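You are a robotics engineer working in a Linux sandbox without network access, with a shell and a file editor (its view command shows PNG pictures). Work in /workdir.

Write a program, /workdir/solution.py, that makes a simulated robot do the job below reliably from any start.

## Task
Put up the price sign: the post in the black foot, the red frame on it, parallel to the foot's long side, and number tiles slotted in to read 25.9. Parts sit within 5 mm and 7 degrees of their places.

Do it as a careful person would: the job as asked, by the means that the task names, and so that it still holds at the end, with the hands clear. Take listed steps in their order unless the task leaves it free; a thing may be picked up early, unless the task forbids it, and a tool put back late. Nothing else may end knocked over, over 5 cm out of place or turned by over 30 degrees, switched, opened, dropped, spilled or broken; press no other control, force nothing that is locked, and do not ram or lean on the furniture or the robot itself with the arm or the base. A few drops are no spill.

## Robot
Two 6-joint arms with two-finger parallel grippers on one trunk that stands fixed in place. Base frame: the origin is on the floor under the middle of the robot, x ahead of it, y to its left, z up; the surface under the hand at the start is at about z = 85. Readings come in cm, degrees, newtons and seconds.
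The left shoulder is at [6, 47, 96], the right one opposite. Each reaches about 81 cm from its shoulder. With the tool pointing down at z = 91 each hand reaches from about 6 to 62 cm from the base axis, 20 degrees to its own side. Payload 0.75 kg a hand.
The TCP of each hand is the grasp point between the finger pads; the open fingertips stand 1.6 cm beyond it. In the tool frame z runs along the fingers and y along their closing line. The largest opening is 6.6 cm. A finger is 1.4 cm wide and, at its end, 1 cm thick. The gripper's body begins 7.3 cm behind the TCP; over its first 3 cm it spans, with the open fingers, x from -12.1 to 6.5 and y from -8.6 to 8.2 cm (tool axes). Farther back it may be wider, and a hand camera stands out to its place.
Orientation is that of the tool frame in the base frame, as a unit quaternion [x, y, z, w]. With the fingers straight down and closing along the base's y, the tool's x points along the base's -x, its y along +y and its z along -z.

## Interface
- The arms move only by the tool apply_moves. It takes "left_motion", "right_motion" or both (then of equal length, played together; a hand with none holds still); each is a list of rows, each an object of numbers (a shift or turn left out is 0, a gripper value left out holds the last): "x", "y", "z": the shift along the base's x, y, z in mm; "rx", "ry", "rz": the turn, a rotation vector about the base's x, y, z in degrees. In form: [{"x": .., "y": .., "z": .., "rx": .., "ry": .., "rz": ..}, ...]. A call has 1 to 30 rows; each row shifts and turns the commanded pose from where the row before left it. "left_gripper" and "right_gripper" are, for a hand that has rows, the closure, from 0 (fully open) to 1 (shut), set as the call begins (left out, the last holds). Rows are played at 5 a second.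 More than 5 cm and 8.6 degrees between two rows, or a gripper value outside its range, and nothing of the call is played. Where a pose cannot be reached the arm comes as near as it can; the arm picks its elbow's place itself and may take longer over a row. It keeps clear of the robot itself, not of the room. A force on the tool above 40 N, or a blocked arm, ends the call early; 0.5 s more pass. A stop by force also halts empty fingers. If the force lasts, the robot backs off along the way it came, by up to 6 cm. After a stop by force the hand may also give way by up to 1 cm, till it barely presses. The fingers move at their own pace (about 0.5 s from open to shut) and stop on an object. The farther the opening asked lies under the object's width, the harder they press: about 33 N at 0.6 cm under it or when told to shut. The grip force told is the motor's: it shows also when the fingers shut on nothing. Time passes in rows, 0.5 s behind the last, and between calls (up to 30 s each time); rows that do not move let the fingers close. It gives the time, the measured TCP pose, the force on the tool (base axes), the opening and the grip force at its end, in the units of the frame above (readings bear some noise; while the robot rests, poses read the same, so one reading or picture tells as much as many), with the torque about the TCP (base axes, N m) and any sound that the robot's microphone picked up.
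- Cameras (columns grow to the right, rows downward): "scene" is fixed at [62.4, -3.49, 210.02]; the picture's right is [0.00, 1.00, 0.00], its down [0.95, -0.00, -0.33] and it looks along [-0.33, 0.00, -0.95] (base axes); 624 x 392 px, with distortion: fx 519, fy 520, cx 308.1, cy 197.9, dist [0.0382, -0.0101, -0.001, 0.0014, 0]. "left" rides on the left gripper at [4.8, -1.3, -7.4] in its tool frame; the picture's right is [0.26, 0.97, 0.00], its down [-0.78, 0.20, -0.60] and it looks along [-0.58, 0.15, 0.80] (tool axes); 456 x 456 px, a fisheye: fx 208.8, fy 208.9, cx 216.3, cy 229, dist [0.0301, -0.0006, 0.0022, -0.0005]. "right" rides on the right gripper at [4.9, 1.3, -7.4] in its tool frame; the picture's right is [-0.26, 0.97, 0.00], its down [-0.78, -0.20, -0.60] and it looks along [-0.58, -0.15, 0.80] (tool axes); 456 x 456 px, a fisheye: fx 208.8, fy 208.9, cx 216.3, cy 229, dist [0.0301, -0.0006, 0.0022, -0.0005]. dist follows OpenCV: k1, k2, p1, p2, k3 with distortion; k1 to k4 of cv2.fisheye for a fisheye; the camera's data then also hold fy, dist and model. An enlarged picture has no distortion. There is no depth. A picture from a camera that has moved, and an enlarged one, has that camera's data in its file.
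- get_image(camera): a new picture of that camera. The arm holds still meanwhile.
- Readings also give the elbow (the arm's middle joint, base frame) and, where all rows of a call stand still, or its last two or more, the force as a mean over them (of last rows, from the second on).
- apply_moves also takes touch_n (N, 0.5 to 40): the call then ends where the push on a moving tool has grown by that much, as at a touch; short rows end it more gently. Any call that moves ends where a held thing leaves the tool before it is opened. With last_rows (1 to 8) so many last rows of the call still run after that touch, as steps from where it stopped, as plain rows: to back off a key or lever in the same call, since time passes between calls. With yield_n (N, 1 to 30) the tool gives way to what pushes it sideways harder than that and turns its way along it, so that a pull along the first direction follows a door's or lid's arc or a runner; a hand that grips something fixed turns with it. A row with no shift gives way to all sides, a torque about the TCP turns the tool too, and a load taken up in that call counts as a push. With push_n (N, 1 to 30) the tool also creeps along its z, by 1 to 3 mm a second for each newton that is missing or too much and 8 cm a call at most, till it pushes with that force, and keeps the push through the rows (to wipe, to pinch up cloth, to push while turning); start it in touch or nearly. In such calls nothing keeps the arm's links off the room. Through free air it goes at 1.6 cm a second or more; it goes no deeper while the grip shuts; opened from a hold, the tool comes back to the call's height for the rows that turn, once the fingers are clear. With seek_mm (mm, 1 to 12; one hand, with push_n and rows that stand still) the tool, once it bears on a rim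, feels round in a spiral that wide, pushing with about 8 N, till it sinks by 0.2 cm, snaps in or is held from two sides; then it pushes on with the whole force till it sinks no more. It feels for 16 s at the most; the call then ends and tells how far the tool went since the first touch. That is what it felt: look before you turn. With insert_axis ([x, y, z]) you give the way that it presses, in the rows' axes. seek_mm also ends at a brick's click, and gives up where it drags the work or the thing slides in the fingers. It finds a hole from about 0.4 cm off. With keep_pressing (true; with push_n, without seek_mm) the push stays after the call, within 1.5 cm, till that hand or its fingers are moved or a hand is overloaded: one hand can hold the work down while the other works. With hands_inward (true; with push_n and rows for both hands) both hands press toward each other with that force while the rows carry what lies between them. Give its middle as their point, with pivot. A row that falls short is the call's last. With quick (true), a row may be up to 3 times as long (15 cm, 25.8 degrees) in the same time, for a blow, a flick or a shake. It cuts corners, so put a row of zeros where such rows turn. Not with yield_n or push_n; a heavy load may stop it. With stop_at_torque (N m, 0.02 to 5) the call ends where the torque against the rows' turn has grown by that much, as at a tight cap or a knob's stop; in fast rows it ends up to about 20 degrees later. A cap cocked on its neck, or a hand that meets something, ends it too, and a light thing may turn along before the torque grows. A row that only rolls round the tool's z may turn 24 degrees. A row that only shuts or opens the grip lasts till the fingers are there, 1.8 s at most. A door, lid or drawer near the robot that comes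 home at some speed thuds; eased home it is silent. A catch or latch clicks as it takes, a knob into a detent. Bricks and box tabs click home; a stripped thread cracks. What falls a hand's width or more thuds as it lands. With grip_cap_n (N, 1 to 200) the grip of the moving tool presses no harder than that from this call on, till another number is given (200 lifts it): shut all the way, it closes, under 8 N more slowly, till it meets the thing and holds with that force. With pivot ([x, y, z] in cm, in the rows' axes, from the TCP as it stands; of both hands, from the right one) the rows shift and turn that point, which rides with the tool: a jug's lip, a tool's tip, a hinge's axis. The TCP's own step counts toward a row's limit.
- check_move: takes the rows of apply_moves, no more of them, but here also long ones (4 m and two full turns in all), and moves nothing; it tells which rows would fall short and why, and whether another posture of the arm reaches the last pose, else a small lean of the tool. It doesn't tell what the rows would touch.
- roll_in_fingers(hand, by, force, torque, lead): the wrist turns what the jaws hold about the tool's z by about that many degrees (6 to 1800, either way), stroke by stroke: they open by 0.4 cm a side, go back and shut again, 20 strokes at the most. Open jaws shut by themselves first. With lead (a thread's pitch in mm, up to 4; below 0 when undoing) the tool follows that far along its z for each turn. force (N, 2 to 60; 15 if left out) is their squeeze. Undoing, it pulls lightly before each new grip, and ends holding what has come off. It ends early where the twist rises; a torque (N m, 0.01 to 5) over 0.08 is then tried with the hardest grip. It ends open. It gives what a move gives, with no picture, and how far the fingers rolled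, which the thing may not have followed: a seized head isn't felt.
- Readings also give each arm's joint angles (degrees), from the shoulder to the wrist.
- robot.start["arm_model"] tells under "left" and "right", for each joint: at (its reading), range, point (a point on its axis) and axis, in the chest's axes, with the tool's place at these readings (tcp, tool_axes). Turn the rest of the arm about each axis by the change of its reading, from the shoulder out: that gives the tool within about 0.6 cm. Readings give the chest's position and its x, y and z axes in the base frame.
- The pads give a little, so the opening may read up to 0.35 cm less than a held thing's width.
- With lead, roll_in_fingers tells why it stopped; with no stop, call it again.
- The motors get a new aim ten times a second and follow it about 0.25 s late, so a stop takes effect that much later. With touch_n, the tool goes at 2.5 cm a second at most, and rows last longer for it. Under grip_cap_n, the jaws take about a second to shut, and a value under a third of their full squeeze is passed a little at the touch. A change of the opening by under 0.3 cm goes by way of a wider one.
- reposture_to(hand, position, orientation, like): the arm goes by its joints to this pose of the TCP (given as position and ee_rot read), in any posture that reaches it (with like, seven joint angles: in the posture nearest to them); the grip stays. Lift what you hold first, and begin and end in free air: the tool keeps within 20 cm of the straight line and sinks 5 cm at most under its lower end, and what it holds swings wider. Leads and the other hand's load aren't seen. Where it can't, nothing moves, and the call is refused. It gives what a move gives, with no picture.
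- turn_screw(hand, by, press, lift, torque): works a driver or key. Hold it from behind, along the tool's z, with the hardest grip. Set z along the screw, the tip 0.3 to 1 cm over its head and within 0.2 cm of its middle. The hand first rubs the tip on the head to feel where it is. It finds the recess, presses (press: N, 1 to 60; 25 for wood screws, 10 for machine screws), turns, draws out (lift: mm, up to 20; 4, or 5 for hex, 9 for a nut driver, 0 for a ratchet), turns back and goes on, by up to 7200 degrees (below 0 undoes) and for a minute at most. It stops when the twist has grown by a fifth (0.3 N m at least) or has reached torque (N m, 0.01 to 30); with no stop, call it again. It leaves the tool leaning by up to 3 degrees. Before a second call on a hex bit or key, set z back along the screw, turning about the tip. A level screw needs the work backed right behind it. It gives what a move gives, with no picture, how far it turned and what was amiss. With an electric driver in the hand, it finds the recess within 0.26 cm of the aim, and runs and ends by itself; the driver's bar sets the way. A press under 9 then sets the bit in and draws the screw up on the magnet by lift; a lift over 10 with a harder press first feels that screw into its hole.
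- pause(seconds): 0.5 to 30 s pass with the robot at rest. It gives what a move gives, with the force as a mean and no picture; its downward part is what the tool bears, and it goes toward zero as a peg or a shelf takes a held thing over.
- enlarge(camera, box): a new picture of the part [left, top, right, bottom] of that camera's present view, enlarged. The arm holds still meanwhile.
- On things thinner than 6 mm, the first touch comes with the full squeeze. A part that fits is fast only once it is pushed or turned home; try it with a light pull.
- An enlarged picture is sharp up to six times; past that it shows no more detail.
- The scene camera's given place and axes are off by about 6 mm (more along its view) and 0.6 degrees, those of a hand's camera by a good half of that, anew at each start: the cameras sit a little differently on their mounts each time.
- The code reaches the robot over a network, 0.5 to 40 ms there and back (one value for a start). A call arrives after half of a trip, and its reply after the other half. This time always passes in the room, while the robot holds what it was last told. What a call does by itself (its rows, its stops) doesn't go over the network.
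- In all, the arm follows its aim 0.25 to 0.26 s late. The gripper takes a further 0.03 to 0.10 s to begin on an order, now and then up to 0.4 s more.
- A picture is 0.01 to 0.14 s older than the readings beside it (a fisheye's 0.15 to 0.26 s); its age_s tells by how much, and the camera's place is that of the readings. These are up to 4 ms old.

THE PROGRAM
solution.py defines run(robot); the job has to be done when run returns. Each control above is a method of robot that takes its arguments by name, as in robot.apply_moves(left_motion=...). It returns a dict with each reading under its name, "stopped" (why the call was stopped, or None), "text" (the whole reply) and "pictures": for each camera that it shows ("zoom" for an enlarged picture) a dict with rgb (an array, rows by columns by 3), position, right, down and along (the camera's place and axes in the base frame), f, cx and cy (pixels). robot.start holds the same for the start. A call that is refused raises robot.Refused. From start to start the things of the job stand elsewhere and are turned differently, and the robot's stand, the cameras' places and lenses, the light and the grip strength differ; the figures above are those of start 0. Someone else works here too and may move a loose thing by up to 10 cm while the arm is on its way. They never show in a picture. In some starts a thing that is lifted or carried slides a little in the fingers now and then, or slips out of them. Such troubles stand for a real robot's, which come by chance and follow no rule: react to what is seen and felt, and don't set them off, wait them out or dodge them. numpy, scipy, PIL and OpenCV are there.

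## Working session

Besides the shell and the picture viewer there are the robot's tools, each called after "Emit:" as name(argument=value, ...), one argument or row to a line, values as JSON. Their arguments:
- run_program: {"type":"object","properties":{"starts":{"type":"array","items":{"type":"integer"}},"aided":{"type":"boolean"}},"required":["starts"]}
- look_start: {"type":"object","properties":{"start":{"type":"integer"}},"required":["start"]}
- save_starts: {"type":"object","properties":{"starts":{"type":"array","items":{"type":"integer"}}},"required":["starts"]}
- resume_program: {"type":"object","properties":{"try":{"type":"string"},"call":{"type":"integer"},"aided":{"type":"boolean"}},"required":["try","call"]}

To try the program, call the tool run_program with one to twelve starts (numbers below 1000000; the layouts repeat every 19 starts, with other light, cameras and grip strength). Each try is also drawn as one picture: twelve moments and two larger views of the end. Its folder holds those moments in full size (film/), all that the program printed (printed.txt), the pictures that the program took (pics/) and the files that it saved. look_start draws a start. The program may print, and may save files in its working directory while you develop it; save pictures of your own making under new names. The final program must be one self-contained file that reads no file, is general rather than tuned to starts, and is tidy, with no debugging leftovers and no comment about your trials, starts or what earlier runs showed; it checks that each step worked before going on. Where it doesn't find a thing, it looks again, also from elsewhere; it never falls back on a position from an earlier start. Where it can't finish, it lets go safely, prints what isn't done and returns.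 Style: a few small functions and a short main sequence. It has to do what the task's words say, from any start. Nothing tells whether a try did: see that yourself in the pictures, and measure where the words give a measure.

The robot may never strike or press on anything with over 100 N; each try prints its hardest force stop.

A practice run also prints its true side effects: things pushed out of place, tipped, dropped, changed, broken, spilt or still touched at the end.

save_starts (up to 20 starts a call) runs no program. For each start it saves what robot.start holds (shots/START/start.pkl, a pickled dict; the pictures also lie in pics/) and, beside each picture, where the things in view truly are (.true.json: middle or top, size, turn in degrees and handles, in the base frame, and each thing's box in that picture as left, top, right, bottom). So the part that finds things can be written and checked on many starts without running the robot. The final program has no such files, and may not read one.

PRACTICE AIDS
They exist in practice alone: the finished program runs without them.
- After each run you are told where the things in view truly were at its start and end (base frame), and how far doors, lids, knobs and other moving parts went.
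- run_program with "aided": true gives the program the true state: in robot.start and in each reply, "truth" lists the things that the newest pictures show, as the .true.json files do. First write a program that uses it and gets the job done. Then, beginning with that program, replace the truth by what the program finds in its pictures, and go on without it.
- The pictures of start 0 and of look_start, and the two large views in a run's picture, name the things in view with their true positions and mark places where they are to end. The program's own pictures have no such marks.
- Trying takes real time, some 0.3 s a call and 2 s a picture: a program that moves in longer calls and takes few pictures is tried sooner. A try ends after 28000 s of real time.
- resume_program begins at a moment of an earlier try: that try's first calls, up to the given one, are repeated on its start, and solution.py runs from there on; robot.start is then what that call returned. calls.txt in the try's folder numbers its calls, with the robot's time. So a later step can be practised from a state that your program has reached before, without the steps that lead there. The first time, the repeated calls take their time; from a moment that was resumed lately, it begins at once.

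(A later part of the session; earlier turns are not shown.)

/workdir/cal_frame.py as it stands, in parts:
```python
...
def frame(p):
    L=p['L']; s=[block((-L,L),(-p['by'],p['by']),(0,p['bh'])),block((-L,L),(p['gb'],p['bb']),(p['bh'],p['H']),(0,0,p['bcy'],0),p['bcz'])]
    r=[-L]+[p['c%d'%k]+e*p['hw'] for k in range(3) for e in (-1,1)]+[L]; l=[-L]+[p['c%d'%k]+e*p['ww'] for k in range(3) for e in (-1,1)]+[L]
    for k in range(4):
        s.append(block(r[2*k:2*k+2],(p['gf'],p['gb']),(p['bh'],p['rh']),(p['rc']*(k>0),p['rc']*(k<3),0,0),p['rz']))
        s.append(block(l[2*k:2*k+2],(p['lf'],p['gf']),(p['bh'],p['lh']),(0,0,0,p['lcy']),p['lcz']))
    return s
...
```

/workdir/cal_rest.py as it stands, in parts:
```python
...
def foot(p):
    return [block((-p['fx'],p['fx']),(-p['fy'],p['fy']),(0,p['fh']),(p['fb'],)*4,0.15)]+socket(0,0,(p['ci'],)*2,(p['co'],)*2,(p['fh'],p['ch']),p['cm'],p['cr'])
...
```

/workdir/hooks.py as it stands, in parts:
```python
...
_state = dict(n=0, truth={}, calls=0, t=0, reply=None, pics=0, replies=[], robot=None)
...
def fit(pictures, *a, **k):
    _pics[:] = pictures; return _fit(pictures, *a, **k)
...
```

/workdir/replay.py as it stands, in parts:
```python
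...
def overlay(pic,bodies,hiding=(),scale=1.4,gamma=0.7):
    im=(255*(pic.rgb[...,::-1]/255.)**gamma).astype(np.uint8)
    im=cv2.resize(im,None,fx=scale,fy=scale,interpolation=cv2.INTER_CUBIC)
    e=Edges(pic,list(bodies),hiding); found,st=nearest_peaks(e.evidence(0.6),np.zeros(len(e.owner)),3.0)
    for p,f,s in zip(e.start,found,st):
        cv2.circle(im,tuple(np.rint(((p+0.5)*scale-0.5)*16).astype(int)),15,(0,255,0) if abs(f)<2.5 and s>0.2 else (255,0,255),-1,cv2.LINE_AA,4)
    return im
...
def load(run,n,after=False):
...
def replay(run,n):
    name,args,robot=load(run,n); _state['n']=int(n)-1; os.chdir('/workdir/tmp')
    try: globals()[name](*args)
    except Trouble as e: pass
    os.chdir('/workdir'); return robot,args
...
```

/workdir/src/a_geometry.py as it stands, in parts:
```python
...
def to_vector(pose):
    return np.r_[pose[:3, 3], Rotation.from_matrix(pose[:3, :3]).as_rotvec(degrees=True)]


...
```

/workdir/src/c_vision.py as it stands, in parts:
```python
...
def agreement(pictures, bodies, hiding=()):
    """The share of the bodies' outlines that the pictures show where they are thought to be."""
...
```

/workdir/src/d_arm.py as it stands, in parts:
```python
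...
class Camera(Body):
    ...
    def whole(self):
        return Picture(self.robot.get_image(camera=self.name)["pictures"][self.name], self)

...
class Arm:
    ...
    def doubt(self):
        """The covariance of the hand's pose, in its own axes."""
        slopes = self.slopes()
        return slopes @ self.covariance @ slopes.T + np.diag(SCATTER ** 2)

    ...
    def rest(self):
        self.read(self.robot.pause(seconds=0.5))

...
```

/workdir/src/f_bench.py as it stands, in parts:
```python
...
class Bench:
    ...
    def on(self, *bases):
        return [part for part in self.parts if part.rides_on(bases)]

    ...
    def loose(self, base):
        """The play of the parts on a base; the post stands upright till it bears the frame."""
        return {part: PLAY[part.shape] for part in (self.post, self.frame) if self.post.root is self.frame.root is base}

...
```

```bash
cd /workdir && cat src/g_*.py src/h_*.py; cat replay.py summ.py
```

```text
# ---------------------------------------------------------------- choosing grasps, viewpoints and the foot's place

def pinches(spots, tilts):
    """Hand poses, in a part's axes, whose pads meet at the spots (x, z, heading)."""
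    return np.array([shift(x, 0, z) @ tool(heading, tilt) @ shift(-0.3, 0, -0.9)
                     for x, z, heading in spots for tilt in tilts])


SIDES = (0, 90, 180, 270)
EASY, TOO_HARD = 0.3, 1.3
WIDTHS = {FOOT: 2.7, POST: 1.6, FRAME: 1.15, TILE: 0.4}
GRASPS = {FOOT: pinches([(0, 2.8, heading) for heading in SIDES], range(0, 50, 5)),
          POST: pinches([(0, 9.6, heading) for heading in SIDES], range(20, 65, 5)),
          FRAME: pinches([(x, 6.3, heading) for x in (-7.1, -1.1, 3.66, 8.2) for heading in (0, 180)], range(0, 75, 5)),
          TILE: pinches([(-0.6, 5.7, 0), (0.6, 5.7, 180)], range(10, 55, 5))}


class Seat(Body):
    """Where a part belongs; it goes in by depth if it is lined up within slack."""

    def __init__(self, parent, pose, depth=0.0, slack=0.3):
        super().__init__("seat", None, parent, pose)
        self.depth, self.slack = depth, slack

    def above(self, height):
        return self.world @ shift(z=self.depth + height)

    def take(self, part):
        part.parent, part.pose, part.home = self.parent, self.pose, self.pose if self.parent else None


def seats_of(bench, part):
    """The seats that would do for a part: the post fits four ways round."""
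    if part is bench.post:
        return [Seat(bench.foot, shift(z=1.2) @ turn(z=side), 2.6, 0.2) for side in SIDES]
    if part is bench.frame:
        return [Seat(bench.post, turn(z=bench.facing - yaw_of(bench.post.pose)) @ shift(z=8.65), 2.35, 0.1)]
    return [Seat(bench.frame, shift(SLOTS[bench.digits.index(part)], 0, 3), 4.7, 0.1)]


def next_part(bench):
    """The post, the frame, then the tiles from the far end, so that the hand need not reach over one."""
    def nearness(tile):
        arm = min(bench.arms, key=lambda arm: np.linalg.norm((arm.shoulder - bench.holder.world)[:3, 3]))
        return -np.linalg.norm((arm.shoulder - seats_of(bench, tile)[0].world)[:3, 3])

    order = [bench.post, bench.frame, *sorted(bench.digits, key=nearness)]
    return next((part for part in order if not bench.in_place(part)), None)


def hand_at(pose, opening):
    palm = Body("hand", PALM, pose=pose)
    return [palm] + [Body("finger", FINGER, palm, finger) for finger in finger_poses(opening)]


def fits(bench, part, pose, grasp):
    """Whether there is room for a hand that holds the part at that pose."""
    palm, *fingers = hand_at(pose @ grasp, WIDTHS[part.shape] + 1.5)
    others = [other for other in bench.parts if not other.rides_on([part])]
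    x, _, z = corners_of([palm]).T
    return ((z > BENCH + np.clip(7 + x - bench.bare[1][0], 3, 10)).all()
            and all(gap_between(palm, other) > 0.35 for other in [Body("part", part.shape, pose=pose), *others])
            and all(gap_between(finger, other) > 0.05 for finger in fingers for other in others))


def efforts(bench, part, seat):
    """For each arm and grasp, how hard it is to take the part up and to bring it to the seat."""
    grasps = GRASPS[part.shape]
    stations = np.array([part.world, shift(z=4) @ part.world, seat.world, seat.above(2)])
    poses = (stations[:, None] @ grasps).reshape(-1, 4, 4)
    price = 0.003 * np.abs(np.degrees(np.arccos(-grasps[:, 2, 2])) - 30) + 0.015 * np.abs(grasps[:, 0, 3])
    strains = np.array([arm.strain(poses).reshape(len(stations), -1).max(axis=0) for arm in bench.arms])
    return strains ** 4 + price


def choose_grasp(bench, part, seats, limit=1.3 * TOO_HARD):
    """The easiest way to bring a part to a seat with room for the hand: its effort, arm, grasp and seat."""
    table, grasps = np.array([efforts(bench, part, seat) for seat in seats]), GRASPS[part.shape]
    for seat, arm, grasp in zip(*np.unravel_index(np.argsort(table, axis=None), table.shape)):
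        if table[seat, arm, grasp] > limit:
            break
        if all(fits(bench, part, pose, grasps[grasp]) for pose in (part.world, seats[seat].world)):
            return table[seat, arm, grasp], bench.arms[arm], grasps[grasp], seats[seat]
    raise Trouble(f"no hand can bring the {part.name} to its place")


def between(start, end, share):
    """A pose on the way from one place on the bench to another."""
    return shift(*(share * (end - start)[:3, 3])) @ start @ turn(z=share * yaw_of(inverse(start) @ end))


def has_room(bench, part, place):
    """Whether the part can stand at the place; the foot, which is too heavy to lift, has to slide there."""
    way = [between(part.pose, place, share) for share in ((0.25, 0.5, 0.75, 1) if part is bench.foot else (1,))]
    ghosts = [Body("ghost", part.shape, pose=pose) for pose in way]
    corners = corners_of(ghosts[-1:])[:, :2]
    others = [other for other in (bench.holder, bench.foot, bench.frame) if other is not part]
    return ((corners > bench.bare[0] - 2) & (corners < bench.bare[1] - 1.5)).all() and all(
        gap_between(ghost, other) > (0.8 if part is bench.foot else 2.5) for ghost in ghosts for other in others)


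def other_places(part, distances, angles):
    """Places to which a part might be moved first, each with a price, the cheapest first."""
    moves = {(round(distance * np.cos(heading), 1), round(distance * np.sin(heading), 1), sign * angle) for distance,
             heading, angle, sign in itertools.product(distances, np.radians(range(0, 360, 30)), angles, (-1, 1))}
    places = [(0.45 + np.hypot(x, y) / 70 + abs(angle) / 600 + 0.5 * (part.shape is FOOT) * (
        np.hypot(x, y) > 4.2 or abs(angle) > 26), shift(x, y) @ part.pose @ turn(z=angle)) for x, y, angle in sorted(moves)]
    return sorted(places, key=lambda option: option[0])


def rehearse(bench, moves, limit, given=None):
    """The greatest effort in building the sign after some moves on the bench; the given part is taken to be no work."""
    before, worst = poses_of(bench.parts), EASY
    try:
        if given:
            given.pose = shift(z=-BENCH)
        for part, place in moves:
            if not has_room(bench, part, place):
                return np.inf
            worst = max(worst, choose_grasp(bench, part, [Seat(None, place)], limit)[0])
            part.pose = place
        while part := next_part(bench):
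            seats = seats_of(bench, part)
            effort, _, _, seat = (0, None, None, seats[0]) if part is given else choose_grasp(bench, part, seats, limit)
            worst = max(worst, effort)
            seat.take(part)
        return worst
    except Trouble:
        return np.inf
    finally:
        restore(before)


def plan_sign(bench):
    """Choose the sign's facing, and the moves of frame and foot on the bench after which the arms reach best."""
    foot, frame = bench.foot, bench.frame
    foot_moves, frame_moves = [(0.0, [])], [(0.0, [])]
    if bench.post.root is not foot:
        foot_moves += [(price, [(foot, place)]) for price, place in other_places(foot, (0, 4, 8, 12), (0, 13, 26, 45, 65, 85))]
    frame_moves += [(price, [(frame, place)]) for price, place in other_places(frame, (0, 12), range(0, 181, 30))]
    least, best = 4.0, None
    for (price, foot_move), bench.facing in itertools.product(foot_moves, (0, 180)):
        bound = price + EASY < least and rehearse(bench, foot_move, min(least - price, TOO_HARD), given=frame)
        for extra, frame_move in frame_moves if bound else ():
            if price + extra + bound >= least:
                break
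            cost = price + extra + rehearse(bench, frame_move + foot_move, min(least - price - extra, TOO_HARD))
            if cost < least:
                least, best = cost, (bench.facing, frame_move + foot_move)
    if best is None:
        raise Trouble("the arms cannot reach the sign")
    bench.facing, moves = best
    return moves


def go_and_see(bench, arms, point, headings, tilts):
    """Bring a hand to look at the point, about along one of the headings, clear of the parts and the other hand."""
    options = []
    for heading, aside, tilt, distance in itertools.product(headings, range(-60, 61, 10), tilts, (16, 21, 26)):
        pose = shift(*point) @ tool(heading + aside, tilt) @ shift(z=-distance)
        options += [(max(arm.strain(pose), 0.5) ** 2 + (aside / 50) ** 2 + distance / 30, arm, pose) for arm in arms]
    for _, arm, pose in sorted(options, key=lambda option: option[0]):
        hand = hand_at(pose, FULL_OPENING)
        if (corners_of(hand)[:, 2].min() > BENCH + 12 and
                all(gap_between(a, b) > 4 for a in hand for b in bench.parts + bench.other(arm).bodies)):
            arm.set_opening(FULL_OPENING)
            arm.travel(pose)
            return arm
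    raise Trouble("there is no place to look from")


# ---------------------------------------------------------------- the steps

PRICE = "259"
NUDGES = [(0, 0), (0, 0), (0, 0.12), (0, -0.12), (0.12, 0), (-0.12, 0)]


def get_bearings(bench):
    """Let each arm learn its camera's place and its own errors from a first look at the foot."""
    for arm in bench.arms:
        go_and_see(bench, [arm], bench.foot.world[:3, 3], [bearing((bench.foot.world - arm.shoulder)[:3, 3])], [30])
        calibrate(arm)
        look(bench, arm, bench.foot, corners_of([bench.foot], 2))
        park(arm)


def read_tiles(bench):
    """Find the tiles that bear the price's digits."""
    holder = bench.holder
    arm = go_and_see(bench, bench.arms, apply(holder.world, [1.9, 0, 5]), [yaw_of(holder.world) + 90], [35])
    picture = look(bench, arm, holder, corners_of(bench.tiles, 1))
    scores = np.array([[resemblance(picture, tile, digit) for tile in bench.tiles] for digit in PRICE])
    park(arm)
    if scores.max(axis=1).min() < 0.75 or len(set(scores.argmax(axis=1))) < len(PRICE):
        raise Trouble("the digits cannot be read")
    bench.digits = [bench.tiles[index] for index in scores.argmax(axis=1)]


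def find_front(bench):
    """Tell the frame's front, which bears the yellow currency sign, from its back."""
    frame = bench.frame
    yaw = yaw_of(frame.world)
    arm = go_and_see(bench, bench.arms, apply(frame.world, [0, 0, 4]), [yaw + 90, yaw - 90], [35, 45])
    if apply(inverse(frame.world), arm.camera.world[:3, 3])[1] > 0:
        frame.pose = frame.pose @ turn(z=180)
    picture = look(bench, arm, frame, corners_of([frame], 1))
    if yen_share(picture, frame) < 0.08:
        frame.pose = frame.pose @ turn(z=180)
        look(bench, arm, frame, corners_of([frame], 1))
    park(arm)


def take_hold(bench, arm, part, grasp):
    park(bench.other(arm))
    arm.set_opening(WIDTHS[part.shape] + 2.2)
    focus = around((part.world @ grasp)[:3, 3] - [0, 0, 2], 4.5)
    arm.travel(shift(z=4) @ part.world @ grasp @ shift(z=-8))
    look(bench, arm, part.root, focus)
    arm.come_down(shift(z=3.5) @ part.world @ grasp, within=0.5)
    look(bench, arm, part.root, focus)
    arm.come_down(part.world @ grasp, rise=3)
    arm.set_opening(0)
    if abs(arm.opening - WIDTHS[part.shape] + 0.1) > 0.25:
        arm.set_opening(WIDTHS[part.shape] + 2.2)
        raise Trouble(f"the fingers missed the {part.name}")
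    arm.grip.pose = arm.grip.home = from_vector(to_vector(inverse(arm.hand.world) @ part.world @ grasp) * [1, 0, 1, 0, 1, 0])
    arm.held, part.parent, part.pose, part.home = part, arm.grip, inverse(grasp), None


def release(arm, seat):
    part, arm.held = arm.held, None
    arm.set_opening(WIDTHS[part.shape] + (1.5 if seat.parent else 3))
    seat.take(part)
    arm.lift(3.5)


def hand_for(arm, pose):
    """The pose of the hand that brings what it holds to the given pose."""
    return pose @ inverse(arm.held.world) @ arm.hand.world


def press_home(arm, seat):
    """Lower the held part till something stops it, then take the pressure off; tell how far above the seat it is."""
    height, lag = (arm.held.world - seat.world)[2, 3], 0.0
    while height > -0.6 and lag < 1.8:
        step, start = np.clip(height + 0.1, 0.4, 1.2), height
        arm.lift(-step, stride=0.25)
        height = (arm.held.world - seat.world)[2, 3]
        lag += step - (start - height)
        if start - height < 0.15 and (lag > 0.8 or height < 0.3):
            break
    arm.ease(lag)
    return height


def line_up(bench, arm, seat):
    """Bring the held part close over its seat, till a look bears out where it is thought to be."""
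    for _ in range(3):
        arm.come_down(hand_for(arm, seat.above(1.2)), rise=2, within=0.25)
        expected = inverse(seat.world) @ arm.held.world
        look_at_load(bench, arm, seat)
        if misfit(inverse(seat.world) @ arm.held.world, expected) < 3 * seat.slack:
            break


def insert(bench, arm, seat):
    """Put the held part into its seat while the other hand's camera watches from the side."""
    arm.travel(hand_for(arm, seat.above(3.5)))
    heading = bearing(arm.hand.world[:3, 1]) - 90
    go_and_see(bench, [bench.other(arm)], seat.above(1)[:3, 3], [heading + 90, heading - 90], [50, 60, 40])
    look_at_load(bench, arm, seat)
    for nudge in NUDGES:
        line_up(bench, arm, seat)
        arm.come_down(hand_for(arm, seat.above(0.45) @ shift(*nudge)), rise=2, within=seat.slack)
        if press_home(arm, seat) < 0.7:
            return release(arm, seat)
        arm.lift((seat.above(2) - arm.held.world)[2, 3])
    raise Trouble(f"the {arm.held.name} does not go in")


def set_down(arm, seat):
    """Stand the held part on the bench."""
    arm.travel(hand_for(arm, shift(z=3) @ seat.world))
    arm.come_down(hand_for(arm, shift(z=1) @ seat.world), within=0.3)
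    press_home(arm, seat)
    release(arm, seat)


def drag(arm, seat):
    """Slide the held part over the bench, bearing some of its weight; a second pull makes up for the arm's give."""
    lead = arm.aims - arm.joints
    try:
        for count, height in ((24, 0.4), (6, 0.0)):
            arm.follow([hand_for(arm, shift(z=height) @ between(arm.held.world, seat.world, share))
                        for share in np.linspace(0, 1, count)])
        arm.play([arm.joints + lead])
    finally:
        release(arm, seat)


def confirm(bench, watcher, part):
    """See that the part sits where it belongs."""
    look(bench, watcher, bench.foot, corners_of([part], 1.5))


def transfer(bench, part, seats):
    _, arm, grasp, seat = choose_grasp(bench, part, seats)
    take_hold(bench, arm, part, grasp)
    if part is bench.foot:
        return drag(arm, seat)
    arm.lift(3.5)
    if seat.parent is None:
        return set_down(arm, seat)
    insert(bench, arm, seat)
    confirm(bench, bench.other(arm), part)


def arrange(bench):
    """Move frame and foot on the bench till the arms can build the sign."""
    for _ in range(4):
        moves = plan_sign(bench)
        if not moves:
            return
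        for part, place in moves:
            transfer(bench, part, [Seat(None, place)])
            survey(bench)


def work(bench):
    survey(bench)
    for arm in bench.arms:
        if arm.held:
            seat = min(seats_of(bench, arm.held), key=lambda seat: arm.strain(hand_for(arm, seat.world)))
            insert(bench, arm, seat)
    if not bench.digits:
        get_bearings(bench)
        find_front(bench)
        read_tiles(bench)
    if not bench.in_place(bench.frame):
        arrange(bench)
    while part := next_part(bench):
        transfer(bench, part, seats_of(bench, part))
    for arm in bench.arms:
        park(arm)


def run(robot):
    bench = Bench(robot)
    for _ in range(3):
        try:
            return work(bench)
        except Trouble as trouble:
            print(trouble)
            if any(arm.held and arm.opening < WIDTHS[arm.held.shape] - 0.25 for arm in bench.arms):
                survey(bench)
                return
"""python replay.py RUN N [N...] : re-run saved looks with the present sources; overlay in tmp/a.jpg (after=as the run left it)"""
import sys,os,glob,json
os.chdir('/workdir/tmp')
exec(''.join(open(f).read() for f in sorted(glob.glob('/workdir/src/[a-y]_*.py')))+open('/workdir/hooks.py').read())
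os.chdir('/workdir'); _log=sys.stdout
def loadpic(path):
    d=json.load(open(path+'.json')); d['rgb']=cv2.imread(path+'.png')[...,::-1].copy(); return d
def overlay(pic,bodies,hiding=(),scale=1.4,gamma=0.7):
    im=(255*(pic.rgb[...,::-1]/255.)**gamma).astype(np.uint8)
    im=cv2.resize(im,None,fx=scale,fy=scale,interpolation=cv2.INTER_CUBIC)
    e=Edges(pic,list(bodies),hiding); found,st=nearest_peaks(e.evidence(0.6),np.zeros(len(e.owner)),3.0)
    for p,f,s in zip(e.start,found,st):
        cv2.circle(im,tuple(np.rint(((p+0.5)*scale-0.5)*16).astype(int)),15,(0,255,0) if abs(f)<2.5 and s>0.2 else (255,0,255),-1,cv2.LINE_AA,4)
    return im
class Fake(_Robot):
    def __init__(s,run,replies):
        s.files=sorted((f[:-4] for f in glob.glob(f'/workdir/runs/{run}/pics/*.png') if not os.path.basename(f).startswith('000_')),key=lambda f:int(os.path.basename(f).split('_')[0])); s.replies=list(replies); s.run=run; s.taken=[]
    def __getattr__(s,name):
        def call(**k):
            pic=name in('get_image','enlarge')
            if not s.replies: raise Trouble('no more recorded replies')
            def ok(r):
                if (r[1] is not None)!=pic: return False
                if not pic: return True
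                f=s.files[r[1]-1]
                if name=='get_image': return f.endswith(k['camera'])
                return f.endswith('zoom') and np.linalg.norm(np.subtract(json.load(open(f+'.json'))['position'],s.cams[k['camera']].world[:3,3]))<6
            r=next((r for r in s.replies if ok(r)),None)
            if r is None: raise Trouble('no more recorded replies')
            s.replies=[q for q in s.replies if q is not r]
            if not pic: return r[0]
            d=loadpic(s.files[r[1]-1]); s.taken.append(Picture(d,s.cams[k['camera']]))
            return {**r[0],'pictures':{'zoom' if name=='enlarge' else k['camera']:d}}
        return call
def load(run,n,after=False):
    run=os.path.basename(glob.glob(f'/workdir/runs/{run}*')[0])
    name,before,replies,aft,truth=pickle.load(open(f'/workdir/runs/{run}/s{int(n):03d}.pkl','rb'))
    robot=Fake(run,replies); args=_loads(aft if after else before,robot); _state['truth']=truth
    arms=args[0].arms if hasattr(args[0],'arms') else [args[0]]
    robot.cams={a.side:a.camera for a in arms}
    if hasattr(args[0],'arms'): robot.cams['scene']=args[0].scene
    for k,c in robot.cams.items():
        f=f'/workdir/runs/{run}/pics/000_{k}.png'
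        if os.path.exists(f): c.first.rgb=cv2.imread(f)[...,::-1].copy()
    return name,args,robot
def draw(robot,args,path='/workdir/tmp/a.jpg',pick=None,scale=1.4):
    bench=args[0]; bodies=(bench.parts+[f for a in bench.arms for f in a.fingers]) if hasattr(bench,'arms') else bench.fingers
    pics=robot.taken if pick is None else [robot.taken[i] for i in pick]
    ims=[overlay(p,bodies,bench.bodies,scale) for p in pics]
    h=max(i.shape[0] for i in ims); w=max(i.shape[1] for i in ims); ims=[np.pad(i,((0,h-i.shape[0]),(0,w-i.shape[1]),(0,0))) for i in ims]
    if len(ims)>1 and len(ims)%2: ims.append(0*ims[0])
    cv2.imwrite(path,np.vstack([np.hstack(ims[i:i+2]) for i in range(0,len(ims),2)]))
def replay(run,n):
    name,args,robot=load(run,n); _state['n']=int(n)-1; os.chdir('/workdir/tmp')
    try: globals()[name](*args)
    except Trouble as e: pass
    os.chdir('/workdir'); return robot,args
if __name__=='__main__':
    for n in sys.argv[2:]: robot,args=replay(sys.argv[1],n)
    draw(robot,args)
import sys,glob,re
for d in sorted(sum((glob.glob(f'/workdir/runs/{a}*') for a in sys.argv[1:]),[])):
    try: L=open(d+'/log.txt').read().split('\n')
    except FileNotFoundError: continue
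    print(d.split('/')[-1], 'presses',sum('press' in l for l in L),'loads',sum(' load ' in l for l in L), L[-2])
    for l in L:
        low=[min(map(int,m.split('/'))) for m in re.findall(r' (\d+(?:/\d+)+)',l)]
        m=re.search(r'true-est \[(.*?)\]',l); err=max(abs(float(v)) for v in m.group(1).split()[:2]) if m else 0
        g=re.search(r'grip \[(.*?)\]',l); g=[abs(float(v)) for v in g.group(1).split()] if g else [0]*6
        if any(k in l for k in('TROUBLE','TEXT')) or ('PLAN' in l and '[]' not in l) or (low and min(low)<40) or err>0.2 or max(g[:3])>0.4 or max(g[3:])>2.5: print('   ',l[:210])
```

```bash
cd /workdir && ls -d runs/027* && for s in 12 13 23 27; do echo == $s; cat runs/027_start$s/log.txt | cut -c1-220 | tail -32; done
```

```text
runs/027_start10
runs/027_start11
runs/027_start12
runs/027_start13
runs/027_start15
runs/027_start16
runs/027_start17
runs/027_start18
runs/027_start23
runs/027_start27
== 12
[13 21s] s003 look left foot [ 0.28 -0.34  0.56  2.51 -0.24 -1.79] 83/89
[16 35s]   see right aside 0 tilt 30 dist 16 strain 0.00
[18 35s] s004 mount right [ 4.73  1.33 -6.79] ['0.96', '1.00', '0.97']
[21 36s] s005 look right foot [ 0.68  0.28 -0.18  0.96  0.29 -2.58] 80/91
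[24 48s]   see left aside 0 tilt 35 dist 16 strain 0.00
[27 49s] s006 look left frame [ 0.14 -0.66 -0.88  0.01  0.04  0.02] 80/100
[30 60s]   see right aside 0 tilt 35 dist 16 strain 0.00
[33 61s] s007 look right holder [ 0.14 -0.01 -0.20 -0.34  0.44  0.03] 83/86
[34 66s] PLAN 0 [] 0s
[34 66s] GRASP post right x 0.0 heading 90 tilt 30 strain 0.00
[39 72s] s008 look right holder [ 0.15  0.05  0.06 -0.03 -0.06 -0.13] 81/78
[43 79s] s009 look right holder [ 0.08  0.06 -0.02 -0.08  0.25 -0.04] 89/92
[45 86s]   held 1.46 [ 0.03  0.00  0.01  0.00 -0.01  0.00]
[49 102s]   see left aside 1 tilt 50 dist 21 strain 0.54
[54 103s] s010 load post off [-0.23 -0.82  2.44 -1.25  0.34 -0.73] grip [ 0.09 -0.00  0.02 -0.41 -0.03  0.12] 100/95/97/100 84/88/96/88 true-est [ 0.04  0.02 -0.14] yaw 1 tilts 1 0
[61 112s] s011 load post off [ 0.11  0.01  0.92 -0.05  0.42  0.81] grip [ 0.06 -0.01  0.05 -0.76 -0.32 -0.43] 94/88/100/83 83/87/97/97 true-est [-0.01 -0.05 -0.12] yaw 0 tilts 0 0
[68 128s]   press (0.11 -0.03 3.33|4) (0.13 0.39 2.69|10) (-0.06 0.45 1.23|4) (-0.02 0.47 0.30|8) (0.04 0.61 0.27|13)
[73 134s] s012 look left foot [ 0.01 -0.03  0.02 -1.80  0.59  0.02] 98/96
[73 134s] GRASP frame right x 8.2 heading -180 tilt 65 strain 0.43
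[79 151s] TROUBLE the frame is not where it was
[79 151s] s013 look right frame [0.00 0.00 0.00 0.00 0.00 0.00] 30
[84 160s] s014 survey ('foot', [40.7, -9.0], -100) ('frame', [45.1, 5.8], -179) ('holder', [52.2, -36.2], -95) [ 32.40 -48.52  59.60  10.40]
[84 160s] PLAN 0 [] 0s
[84 160s] GRASP frame right x 8.2 heading -180 tilt 65 strain 0.47
[88 173s] TROUBLE the frame is not where it was
[88 173s] s015 look right frame [0.00 0.00 0.00 0.00 0.00 0.00] 26
[93 182s] s016 survey ('foot', [40.7, -9.0], -100) ('frame', [45.1, 5.8], -179) ('holder', [52.2, -36.2], -95) [ 32.40 -48.52  59.60  10.40]
[93 182s] PLAN 0 [] 0s
[93 182s] GRASP frame right x 8.2 heading -180 tilt 65 strain 0.47
[97 194s] TROUBLE the frame is not where it was
[97 194s] s017 look right frame [0.00 0.00 0.00 0.00 0.00 0.00] 31
[97 194s] END cpu 37
== 13
[21 34s] s005 look right foot [-0.29  0.39  0.66  3.14 -0.40  0.26] 92/93
[24 48s]   see left aside 0 tilt 36 dist 16 strain 0.29
[27 49s] s006 look left frame [-0.41 -0.63 -0.05  0.69  1.06 -0.57] 65/69
[30 53s] s007 look left frame [-0.36 -0.65 -0.18  0.56  0.91 -0.56] 87/89
[33 66s]   see right aside 1 tilt 35 dist 17 strain 0.00
[36 67s] s008 look right holder [-0.12 -0.43 -0.13 -0.71  0.74  0.35] 87/85
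[37 73s] PLAN 0 [('foot', [-4.0, 0.0], 26)] 8s
[37 73s] GRASP foot left x 0.0 heading 90 tilt 30 strain 0.00
[42 90s] s009 look left foot [ 0.00 -0.13 -0.24 -0.04  0.08  0.02] 100/100
[46 97s] s010 look left foot [-0.04 -0.08 -0.20  0.17 -0.13  0.18] 88/100
[48 103s]   held 2.76 [-0.04  0.00  0.08  0.00 -0.00  0.00]
[58 123s] s011 survey ('foot', [32.7, 3.7], -165) ('frame', [36.6, 21.8], -45) ('holder', [38.2, -16.3], -77) [ 26.40 -28.93  50.40  42.00]
[58 123s] PLAN 0 [] 1s
[58 123s] GRASP post right x 0.0 heading 90 tilt 40 strain 0.00
[63 134s] s012 look right holder [ 0.10 -0.20 -0.09 -0.50  0.23  0.11] 94/98
[67 141s] s013 look right holder [ 0.07 -0.17 -0.12 -0.58  0.40  0.07] 91/97
[69 147s]   held 1.48 [ 0.03  0.00 -0.00  0.00  0.22  0.00]
[74 164s]   see left aside 30 tilt 61 dist 21 strain 0.73
[79 165s] s014 load post off [-0.59 -0.35  3.55 -0.82  1.88  1.32] grip [-0.04 -0.01  0.18 -0.31  0.76 -0.10] 61/100/94/99 88/82/93/87 true-est [-0.02  0.05 -0.14] yaw 1 tilts 2 0
[85 174s] s015 load post off [-0.25  0.04  1.31 -0.13  0.14  0.51] grip [-0.06 -0.00  0.20 -0.39  0.94 -0.17] 53/100/81/98 90/82/92/90 true-est [-0.02  0.10 -0.11] yaw 0 tilts 1 0
[90 188s]   press (0.12 -0.02 3.17|2) (0.14 0.18 2.41|9) (0.23 0.64 2.38|13)
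[98 197s] s016 load post off [ 0.23 -0.08  1.37 -0.06 -0.14 -0.60] grip [-0.07 -0.00  0.19 -0.24  1.07 -0.18] 55/100/87/99 93/83/93/86 true-est [-0.05  0.10 -0.07] yaw 1 tilts 0 0
[105 215s]   press (0.05 -0.06 3.16|2) (0.04 0.03 1.97|4) (0.04 -0.00 0.80|2) (0.03 0.05 0.01|5) (0.10 0.20 0.04|8)
[110 220s] s017 look left foot [ 0.19 -0.24  0.01 -0.26 -0.16  0.52] 73/88
[110 220s] GRASP frame left x 8.2 heading 0 tilt 0 strain 0.12
[116 236s] s018 look left frame [ 0.17 -0.16 -0.30 -0.50  0.62 -0.23] 97/98
[120 242s] s019 look left frame [ 0.10 -0.16 -0.21 -0.54  0.51 -0.22] 93/98
[122 248s]   held 1.07 [-0.05  0.00 -0.06  0.00 -0.12  0.00]
[124 253s] TEXT stopped in row 8 (left hand): the held thing left the tool; the commanded pose is now the measured one ['stopped in row 8 (left hand): the held thing left the tool; the commanded pose is now the measured 
[124 253s] TROUBLE the left arm stopped: stopped in row 8 (left hand): the held thing left the tool; the commanded pose is now the measured one
[128 257s] s020 survey ('foot', [32.7, 3.7], -165) ('frame', [16.6, 47.2], 0) ('holder', [38.1, -16.3], -77) [ 26.40 -28.93  50.40  42.00]
[128 257s] END cpu 48
== 23
[27 46s] s006 look left frame [-0.16 -0.46 -0.58  0.02  0.93  1.01] 55/67
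[30 51s] s007 look left frame [-0.11 -0.52 -0.65 -0.23  0.61  0.96] 77/96
[33 64s]   see right aside 50 tilt 38 dist 16 strain 0.99
[35 65s] TROUBLE the holder is not where it was
[35 65s] s008 look right holder [0.00 0.00 0.00 0.00 0.00 0.00] 19
[40 75s] s009 survey ('foot', [34.8, -0.0], -17) ('frame', [35.0, 19.2], 20) ('holder', [35.8, -27.8], 117) [ 24.40 -40.90  48.40  30.00]
[42 84s]   see left aside 0 tilt 30 dist 16 strain 0.00
[44 84s] s010 mount left [ 4.40 -1.35 -6.74] ['1.00', '0.96', '0.94']
[47 86s] s011 look left foot [ 0.06  0.16  0.36  0.78 -0.05  0.27] 67/88
[50 98s]   see right aside 1 tilt 30 dist 16 strain 0.00
[52 98s] s012 mount right [ 4.48  1.38 -7.30] ['1.00', '0.95', '0.93']
[55 99s] s013 look right foot [ 0.60 -0.02 -0.26  0.10 -1.39  0.33] 100/98
[58 110s]   see left aside 0 tilt 35 dist 16 strain 0.00
[61 111s] s014 look left frame [ 0.05  0.02 -0.35  0.60  0.26  0.47] 55/67
[64 115s] s015 look left frame [-0.09 -0.28 -0.48 -0.50  0.60  0.38] 78/93
[68 129s]   see right aside 50 tilt 37 dist 16 strain 1.02
[70 130s] TROUBLE the holder is not where it was
[70 130s] s016 look right holder [0.00 0.00 0.00 0.00 0.00 0.00] 24
[75 140s] s017 survey ('foot', [35.2, -0.2], -17) ('frame', [35.0, 19.2], 20) ('holder', [36.0, -28.2], 117) [ 24.40 -40.90  48.40  30.00]
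[77 149s]   see left aside 0 tilt 30 dist 16 strain 0.00
[79 149s] s018 mount left [ 4.40 -1.35 -6.73] ['1.00', '0.96', '0.96']
[82 150s] s019 look left foot [-0.16  0.38  0.42  0.71 -0.10  0.17] 77/89
[85 162s]   see right aside 0 tilt 30 dist 16 strain 0.00
[87 162s] s020 mount right [ 4.48  1.38 -7.30] ['1.00', '0.94', '0.92']
[90 164s] s021 look right foot [ 0.25 -0.35 -0.11  0.04 -0.73  0.25] 100/98
[93 175s]   see left aside 0 tilt 35 dist 17 strain 0.00
[96 176s] s022 look left frame [-0.14 -0.17 -0.30  0.08  0.89  0.39] 54/68
[99 180s] s023 look left frame [-0.10 -0.29 -0.40 -0.33  0.63  0.35] 79/95
[102 193s]   see right aside 60 tilt 37 dist 16 strain 0.74
[105 194s] s024 look right holder [ 0.52 -0.05 -0.36  0.14  1.34 -0.02] 63/74
[106 204s] TROUBLE the digits cannot be read
[106 204s] END cpu 46
== 27
[34 71s] GRASP foot left x 0.0 heading -90 tilt 30 strain 0.03
[39 95s] s008 look left foot [ 0.10  0.26  0.03 -1.20  0.37 -0.49] 50/100
[45 108s] s009 look left foot [ 0.13  0.22 -0.46 -0.55  0.74 -0.15] 94/100
[47 116s]   held 2.77 [-0.02  0.00 -0.00  0.00  0.21  0.00]
[57 135s] s010 survey ('foot', [42.4, 5.1], 85) ('frame', [49.9, 23.2], 168) ('holder', [41.7, -17.6], -87) [ 34.00 -31.20  61.60  26.21]
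[57 135s] PLAN 180 [] 5s
[57 135s] GRASP post right x 0.0 heading 90 tilt 50 strain 0.00
[62 151s] s011 look right holder [-0.12  0.04 -0.12  0.12 -0.28  0.26] 79/64
[66 160s] s012 look right holder [-0.14  0.15 -0.08 -0.08 -0.42 -0.03] 67/83
[68 168s]   held 1.48 [-0.07  0.00  0.05  0.00  0.16  0.00]
[73 185s]   see left aside 21 tilt 60 dist 21 strain 0.51
[78 186s] s013 load post off [-0.48 -0.19  3.21  1.19  1.69  1.44] grip [ 0.21 -0.01  0.20  0.18 -1.25  0.06] 84/100/88/100 83/65/82/81 true-est [ 0.08 -0.03 -0.91] yaw 1 tilts 2 0
[87 200s] s014 load post off [-0.08  0.12  0.42 -0.38 -0.03  0.28] grip [ 0.71 -0.01  0.75  0.25 -0.72  0.03] 85/100/95/100 98/84/91/77 true-est [ 0.04 -0.07 -0.12] yaw -0 tilts 0 0
[94 218s]   press (-0.00 -0.02 2.94|3) (-0.02 0.04 1.99|4) (0.01 0.03 0.94|4) (0.01 -0.00 0.10|5) (-0.01 0.17 0.06|8)
[99 223s] s015 look left foot [-0.13  0.69  0.01  0.29 -0.37 -0.27] 98/97
[99 223s] GRASP frame left x 3.7 heading 0 tilt 30 strain 0.97
[103 246s] TEXT stopped in row 29 (left hand): the force on the tool passed its limit at 40 N (the readings are from after the stop); the commanded pose is now the measured one ['left hand out of reach, approached as far
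[103 246s] TROUBLE the left arm stopped: stopped in row 29 (left hand): the force on the tool passed its limit at 40 N (the readings are from after the stop); the commanded pose is now the measured one
[104 252s] TEXT None ['stops so far: 1, the hardest at 40 N']
[105 255s] TEXT None ['stops so far: 1, the hardest at 40 N']
[109 255s] s016 survey ('foot', [42.4, 5.1], 85) ('frame', [49.9, 23.2], 168) ('holder', [41.6, -17.2], -87) [ 34.00 -31.20  61.60  26.21]
[109 255s] PLAN 180 [] 0s
[109 255s] GRASP frame left x 3.7 heading 0 tilt 30 strain 0.94
[110 258s] TEXT None ['stops so far: 1, the hardest at 40 N']
[115 269s] s017 look left frame [-0.14 -0.27 -0.05 -0.17 -0.01 -0.02] 66/85
[120 280s] s018 look left frame [-0.00 -0.24 -0.21 -0.35  0.04 -0.06] 84/68
[125 297s]   down left calls 5 [-0.05 -0.03  0.02] 0.06
[126 298s]   held 1.07 [ 0.04  0.00 -0.02  0.00 -0.17  0.00]
[128 303s] TEXT stopped in row 8 (left hand): the held thing left the tool; the commanded pose is now the measured one ['stops so far: 1, the hardest at 40 N', 'stopped in row 8 (left hand): the held thing left the tool;
[128 303s] TROUBLE the left arm stopped: stopped in row 8 (left hand): the held thing left the tool; the commanded pose is now the measured one
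[133 311s] s019 survey ('foot', [42.4, 5.1], 85) ('frame', [18.1, 47.4], -1) ('holder', [41.6, -17.4], -87) [ 34.00 -31.20  61.60  26.21]
[133 311s] END cpu 68
```

```bash
cd /workdir && python replay.py 027_start12 13 && ls runs/027_start12 runs/027_start12/pics | head -80; cat runs/027_start13/calls.txt | tail -14 | cut -c1-300
```

```text
[0 0s] TROUBLE the frame is not where it was
[0 0s] s013 look right frame [0.00 0.00 0.00 0.00 0.00 0.00] 30
runs/027_start12:
calls.txt
film
film.png
log.txt
pics
printed.txt
r034.pkl
r073.pkl
r084.pkl
r093.pkl
s001.pkl
s002.pkl
s003.pkl
s004.pkl
s005.pkl
s006.pkl
s007.pkl
s008.pkl
s009.pkl
s010.pkl
s011.pkl
s012.pkl
s013.pkl
s014.pkl
s015.pkl
s016.pkl
s017.pkl
solution.py

runs/027_start12/pics:
000_left.json
000_left.png
000_right.json
000_right.png
000_scene.json
000_scene.png
004_scene.json
004_scene.png
005_zoom.json
005_zoom.png
006_zoom.json
006_zoom.png
007_zoom.json
007_zoom.png
012_left.json
012_left.png
013_zoom.json
013_zoom.png
015_left.json
015_left.png
016_zoom.json
016_zoom.png
022_right.json
022_right.png
023_zoom.json
023_zoom.png
025_right.json
025_right.png
026_zoom.json
026_zoom.png
033_left.json
033_left.png
034_zoom.json
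034_zoom.png
041_right.json
041_right.png
042_zoom.json
042_zoom.png
049_right.json
049_right.png
050_zoom.json
050_zoom.png
054_right.json
054_right.png
055_zoom.json
055_zoom.png
066_left.json
066_left.png
067_right.json
115 235.6 s get_image
116 236.1 s enlarge
117 240.8 s apply_moves
118 241.9 s pause
119 241.9 s get_image
120 242.5 s enlarge
121 246.8 s apply_moves
122 248.2 s apply_moves
123 250.7 s apply_moves
124 252.8 s apply_moves
125 256.6 s apply_moves
126 256.6 s get_image
127 257.1 s enlarge
128 257.9 s enlarge
```

View /workdir/tmp/a.jpg

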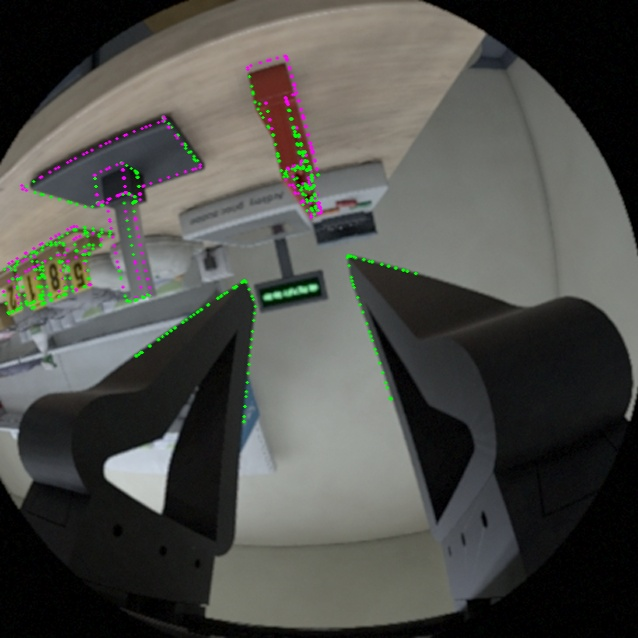

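```bash
cd /workdir && cat > t12.py <<'E'
from replay import *
import replay
name,args,robot=load('027_start12',13)
bench,arm,base,focus=args
arm.rest(); picture=arm.camera.whole(); bodies=bench.on(base)
free={arm.hand:arm.doubt(),**bench.loose(base)}
print(np.sqrt(np.diag(arm.doubt())))
standing=[p for p in bench.parts if p.root in bench.parts]
fit([picture],standing,free,bench.bodies); print(to_vector(arm.hand.pose),agreement([picture],bodies,bench.bodies),agreement([picture],standing,bench.bodies))
a=overlay(picture,standing,bench.bodies,3)
fit([picture],bodies,free,bench.bodies,search=False); print(to_vector(arm.hand.pose),agreement([picture],bodies,bench.bodies))
b=overlay(picture,standing,bench.bodies,3)
cv2.imwrite('tmp/a.jpg',np.hstack([a[50:750,0:800],b[50:750,0:800]]))
print([ (t['name'],t['centre'],t['yaw']) for t in _state['truth'].values() if 'frame' in t['name'] or 'foot' in t['name']] if 0 else '')
for k,t in replay._state['truth'].items(): print(k,t['centre'],t['yaw'])
print(to_vector(bench.frame.world),to_vector(bench.foot.world))
E
python t12.py
```

```text
[0.45 0.38 0.46 0.87 0.84 0.85]
[ 0.28 -0.66 -0.20 -0.63  0.19  0.11] 0.19642857142857142 0.6475644699140402
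[ 0.37 -0.71 -0.31 -0.66  0.22  0.62] 0.16071428571428573

sign foot [41.6, -8.3, 86.9] -101.0
sign post [41.6, -8.3, 91.7] -11.0
price frame [45.9, 6.0, 88.8] -179.0
number two tile [49.4, -43.8, 88.9] -95.0
number five tile [56.2, -32.0, 88.9] -96.0
number nine tile [55.0, -44.3, 88.9] -95.0
number one tile [50.0, -37.6, 88.9] -95.0
number eight tile [50.6, -31.4, 88.9] -95.0
number four tile [55.6, -38.1, 88.9] -95.0
tile holder [53.0, -35.9, 86.2] -95.0Traceback (most recent call last):
  File "/workdir/t12.py", line 15, in <module>
    for k,t in replay._state['truth'].items(): print(k,t['centre'],t['yaw'])
                                                                   ~^^^^^^^
KeyError: 'yaw'
```

View /workdir/tmp/a.jpg

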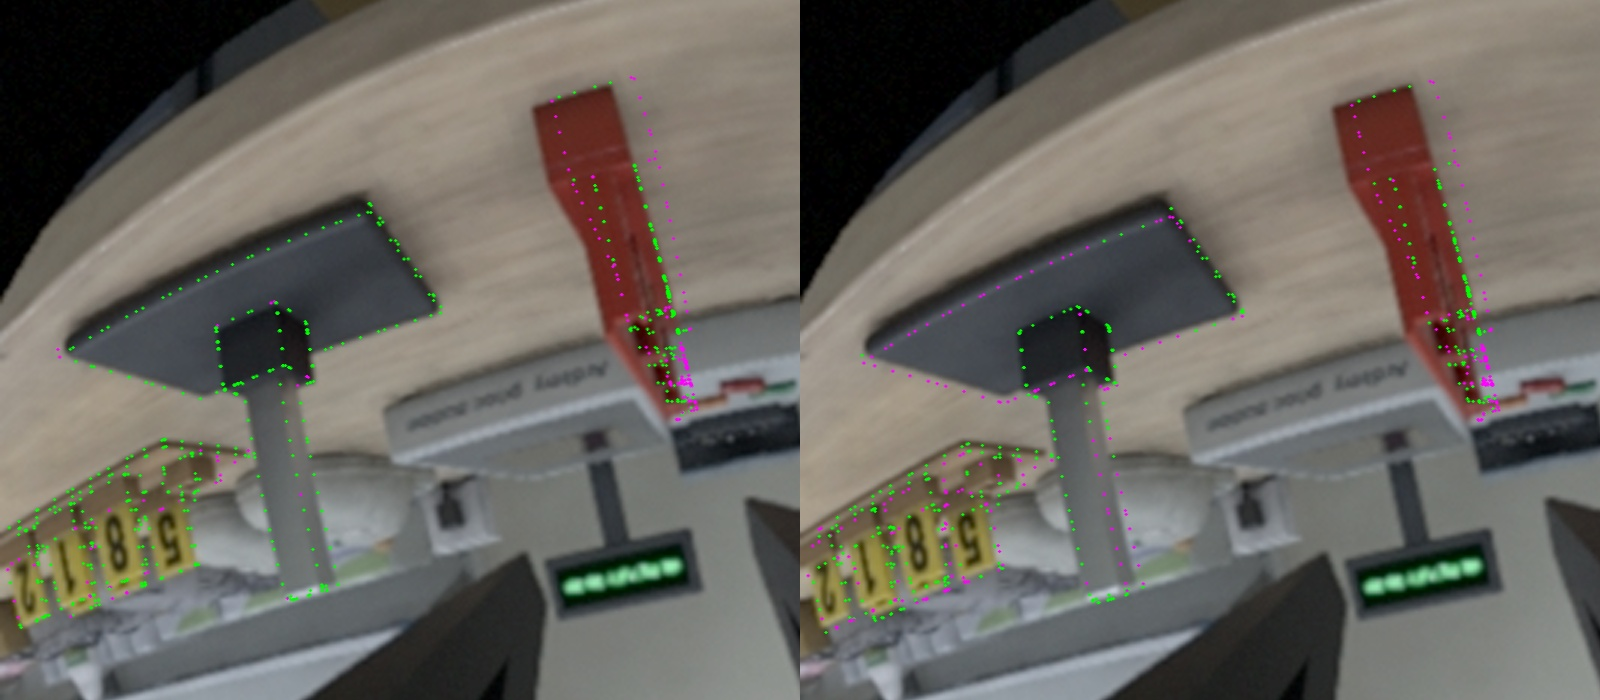

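```bash
cd /workdir && cat runs/027_start13/printed.txt; cat runs/027_start27/printed.txt; grep -h "GRASP frame" runs/02[5-7]*/log.txt | cut -c1-100; ls runs/027_start27/film; cat mont.py
```

```text
the left arm stopped: stopped in row 8 (left hand): the held thing left the tool; the commanded pose is now the measured one
the left arm stopped: stopped in row 29 (left hand): the force on the tool passed its limit at 40 N (the readings are from after the stop); the commanded pose is now the measured one
the left arm stopped: stopped in row 8 (left hand): the held thing left the tool; the commanded pose is now the measured one
[37 73s] GRASP frame left x -1.1 heading -180 tilt 30 strain 0.00
[146 312s] GRASP frame left x -1.1 heading 0 tilt 40 strain 0.32
[82 146s] GRASP frame left x -7.1 heading 0 tilt 30 strain 0.30
[77 135s] GRASP frame right x -1.1 heading 0 tilt 45 strain 0.20
[73 130s] GRASP frame right x 3.7 heading -180 tilt 50 strain 0.00
[93 179s] GRASP frame left x -7.1 heading -180 tilt 0 strain 0.00
[100 203s] GRASP frame right x 3.7 heading -180 tilt 50 strain 0.00
[99 233s] GRASP frame left x 3.7 heading 0 tilt 30 strain 0.93
[113 272s] GRASP frame left x 3.7 heading 0 tilt 30 strain 0.94
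[85 159s] GRASP frame left x -1.1 heading 0 tilt 50 strain 0.15
[98 193s] GRASP frame left x -1.1 heading 0 tilt 30 strain 0.00
[62 124s] GRASP frame left x -1.1 heading -180 tilt 30 strain 0.00
[127 253s] GRASP frame right x 8.2 heading -180 tilt 60 strain 0.21
[73 134s] GRASP frame right x 8.2 heading -180 tilt 65 strain 0.43
[84 160s] GRASP frame right x 8.2 heading -180 tilt 65 strain 0.47
[93 182s] GRASP frame right x 8.2 heading -180 tilt 65 strain 0.47
[110 220s] GRASP frame left x 8.2 heading 0 tilt 0 strain 0.12
[94 184s] GRASP frame right x 8.2 heading -180 tilt 45 strain 0.60
[100 216s] GRASP frame left x -7.1 heading 0 tilt 65 strain 0.00
[98 199s] GRASP frame left x 3.7 heading -180 tilt 65 strain 0.10
[95 183s] GRASP frame left x 3.7 heading -180 tilt 65 strain 0.19
[99 223s] GRASP frame left x 3.7 heading 0 tilt 30 strain 0.97
[109 255s] GRASP frame left x 3.7 heading 0 tilt 30 strain 0.94
00_0s.png
01_13s.png
02_33s.png
03_61s.png
04_94s.png
05_115s.png
06_135s.png
07_162s.png
08_199s.png
09_252s.png
10_285s.png
11_313s.png
import sys,cv2,numpy as np
def mont(files,out,cols=3,scale=1.0):
    ims=[cv2.imread(f) if isinstance(f,str) else f for f in files]
    if scale!=1: ims=[cv2.resize(i,None,fx=scale,fy=scale,interpolation=cv2.INTER_CUBIC) for i in ims]
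    h=max(i.shape[0] for i in ims); w=max(i.shape[1] for i in ims)
    rows=(len(ims)+cols-1)//cols
    M=np.zeros((rows*h,cols*w,3),np.uint8)
    for k,i in enumerate(ims):
        y,x=k//cols*h,k%cols*w
        M[y:y+i.shape[0],x:x+i.shape[1]]=i
        if isinstance(files[k],str): cv2.putText(M,files[k].split('/')[-1][:-4],(x+3,y+14),0,0.45,(0,255,255),1)
    cv2.imwrite(out,M)
if __name__=='__main__':
    mont(sys.argv[4:],sys.argv[1],int(sys.argv[2]),float(sys.argv[3]))
```

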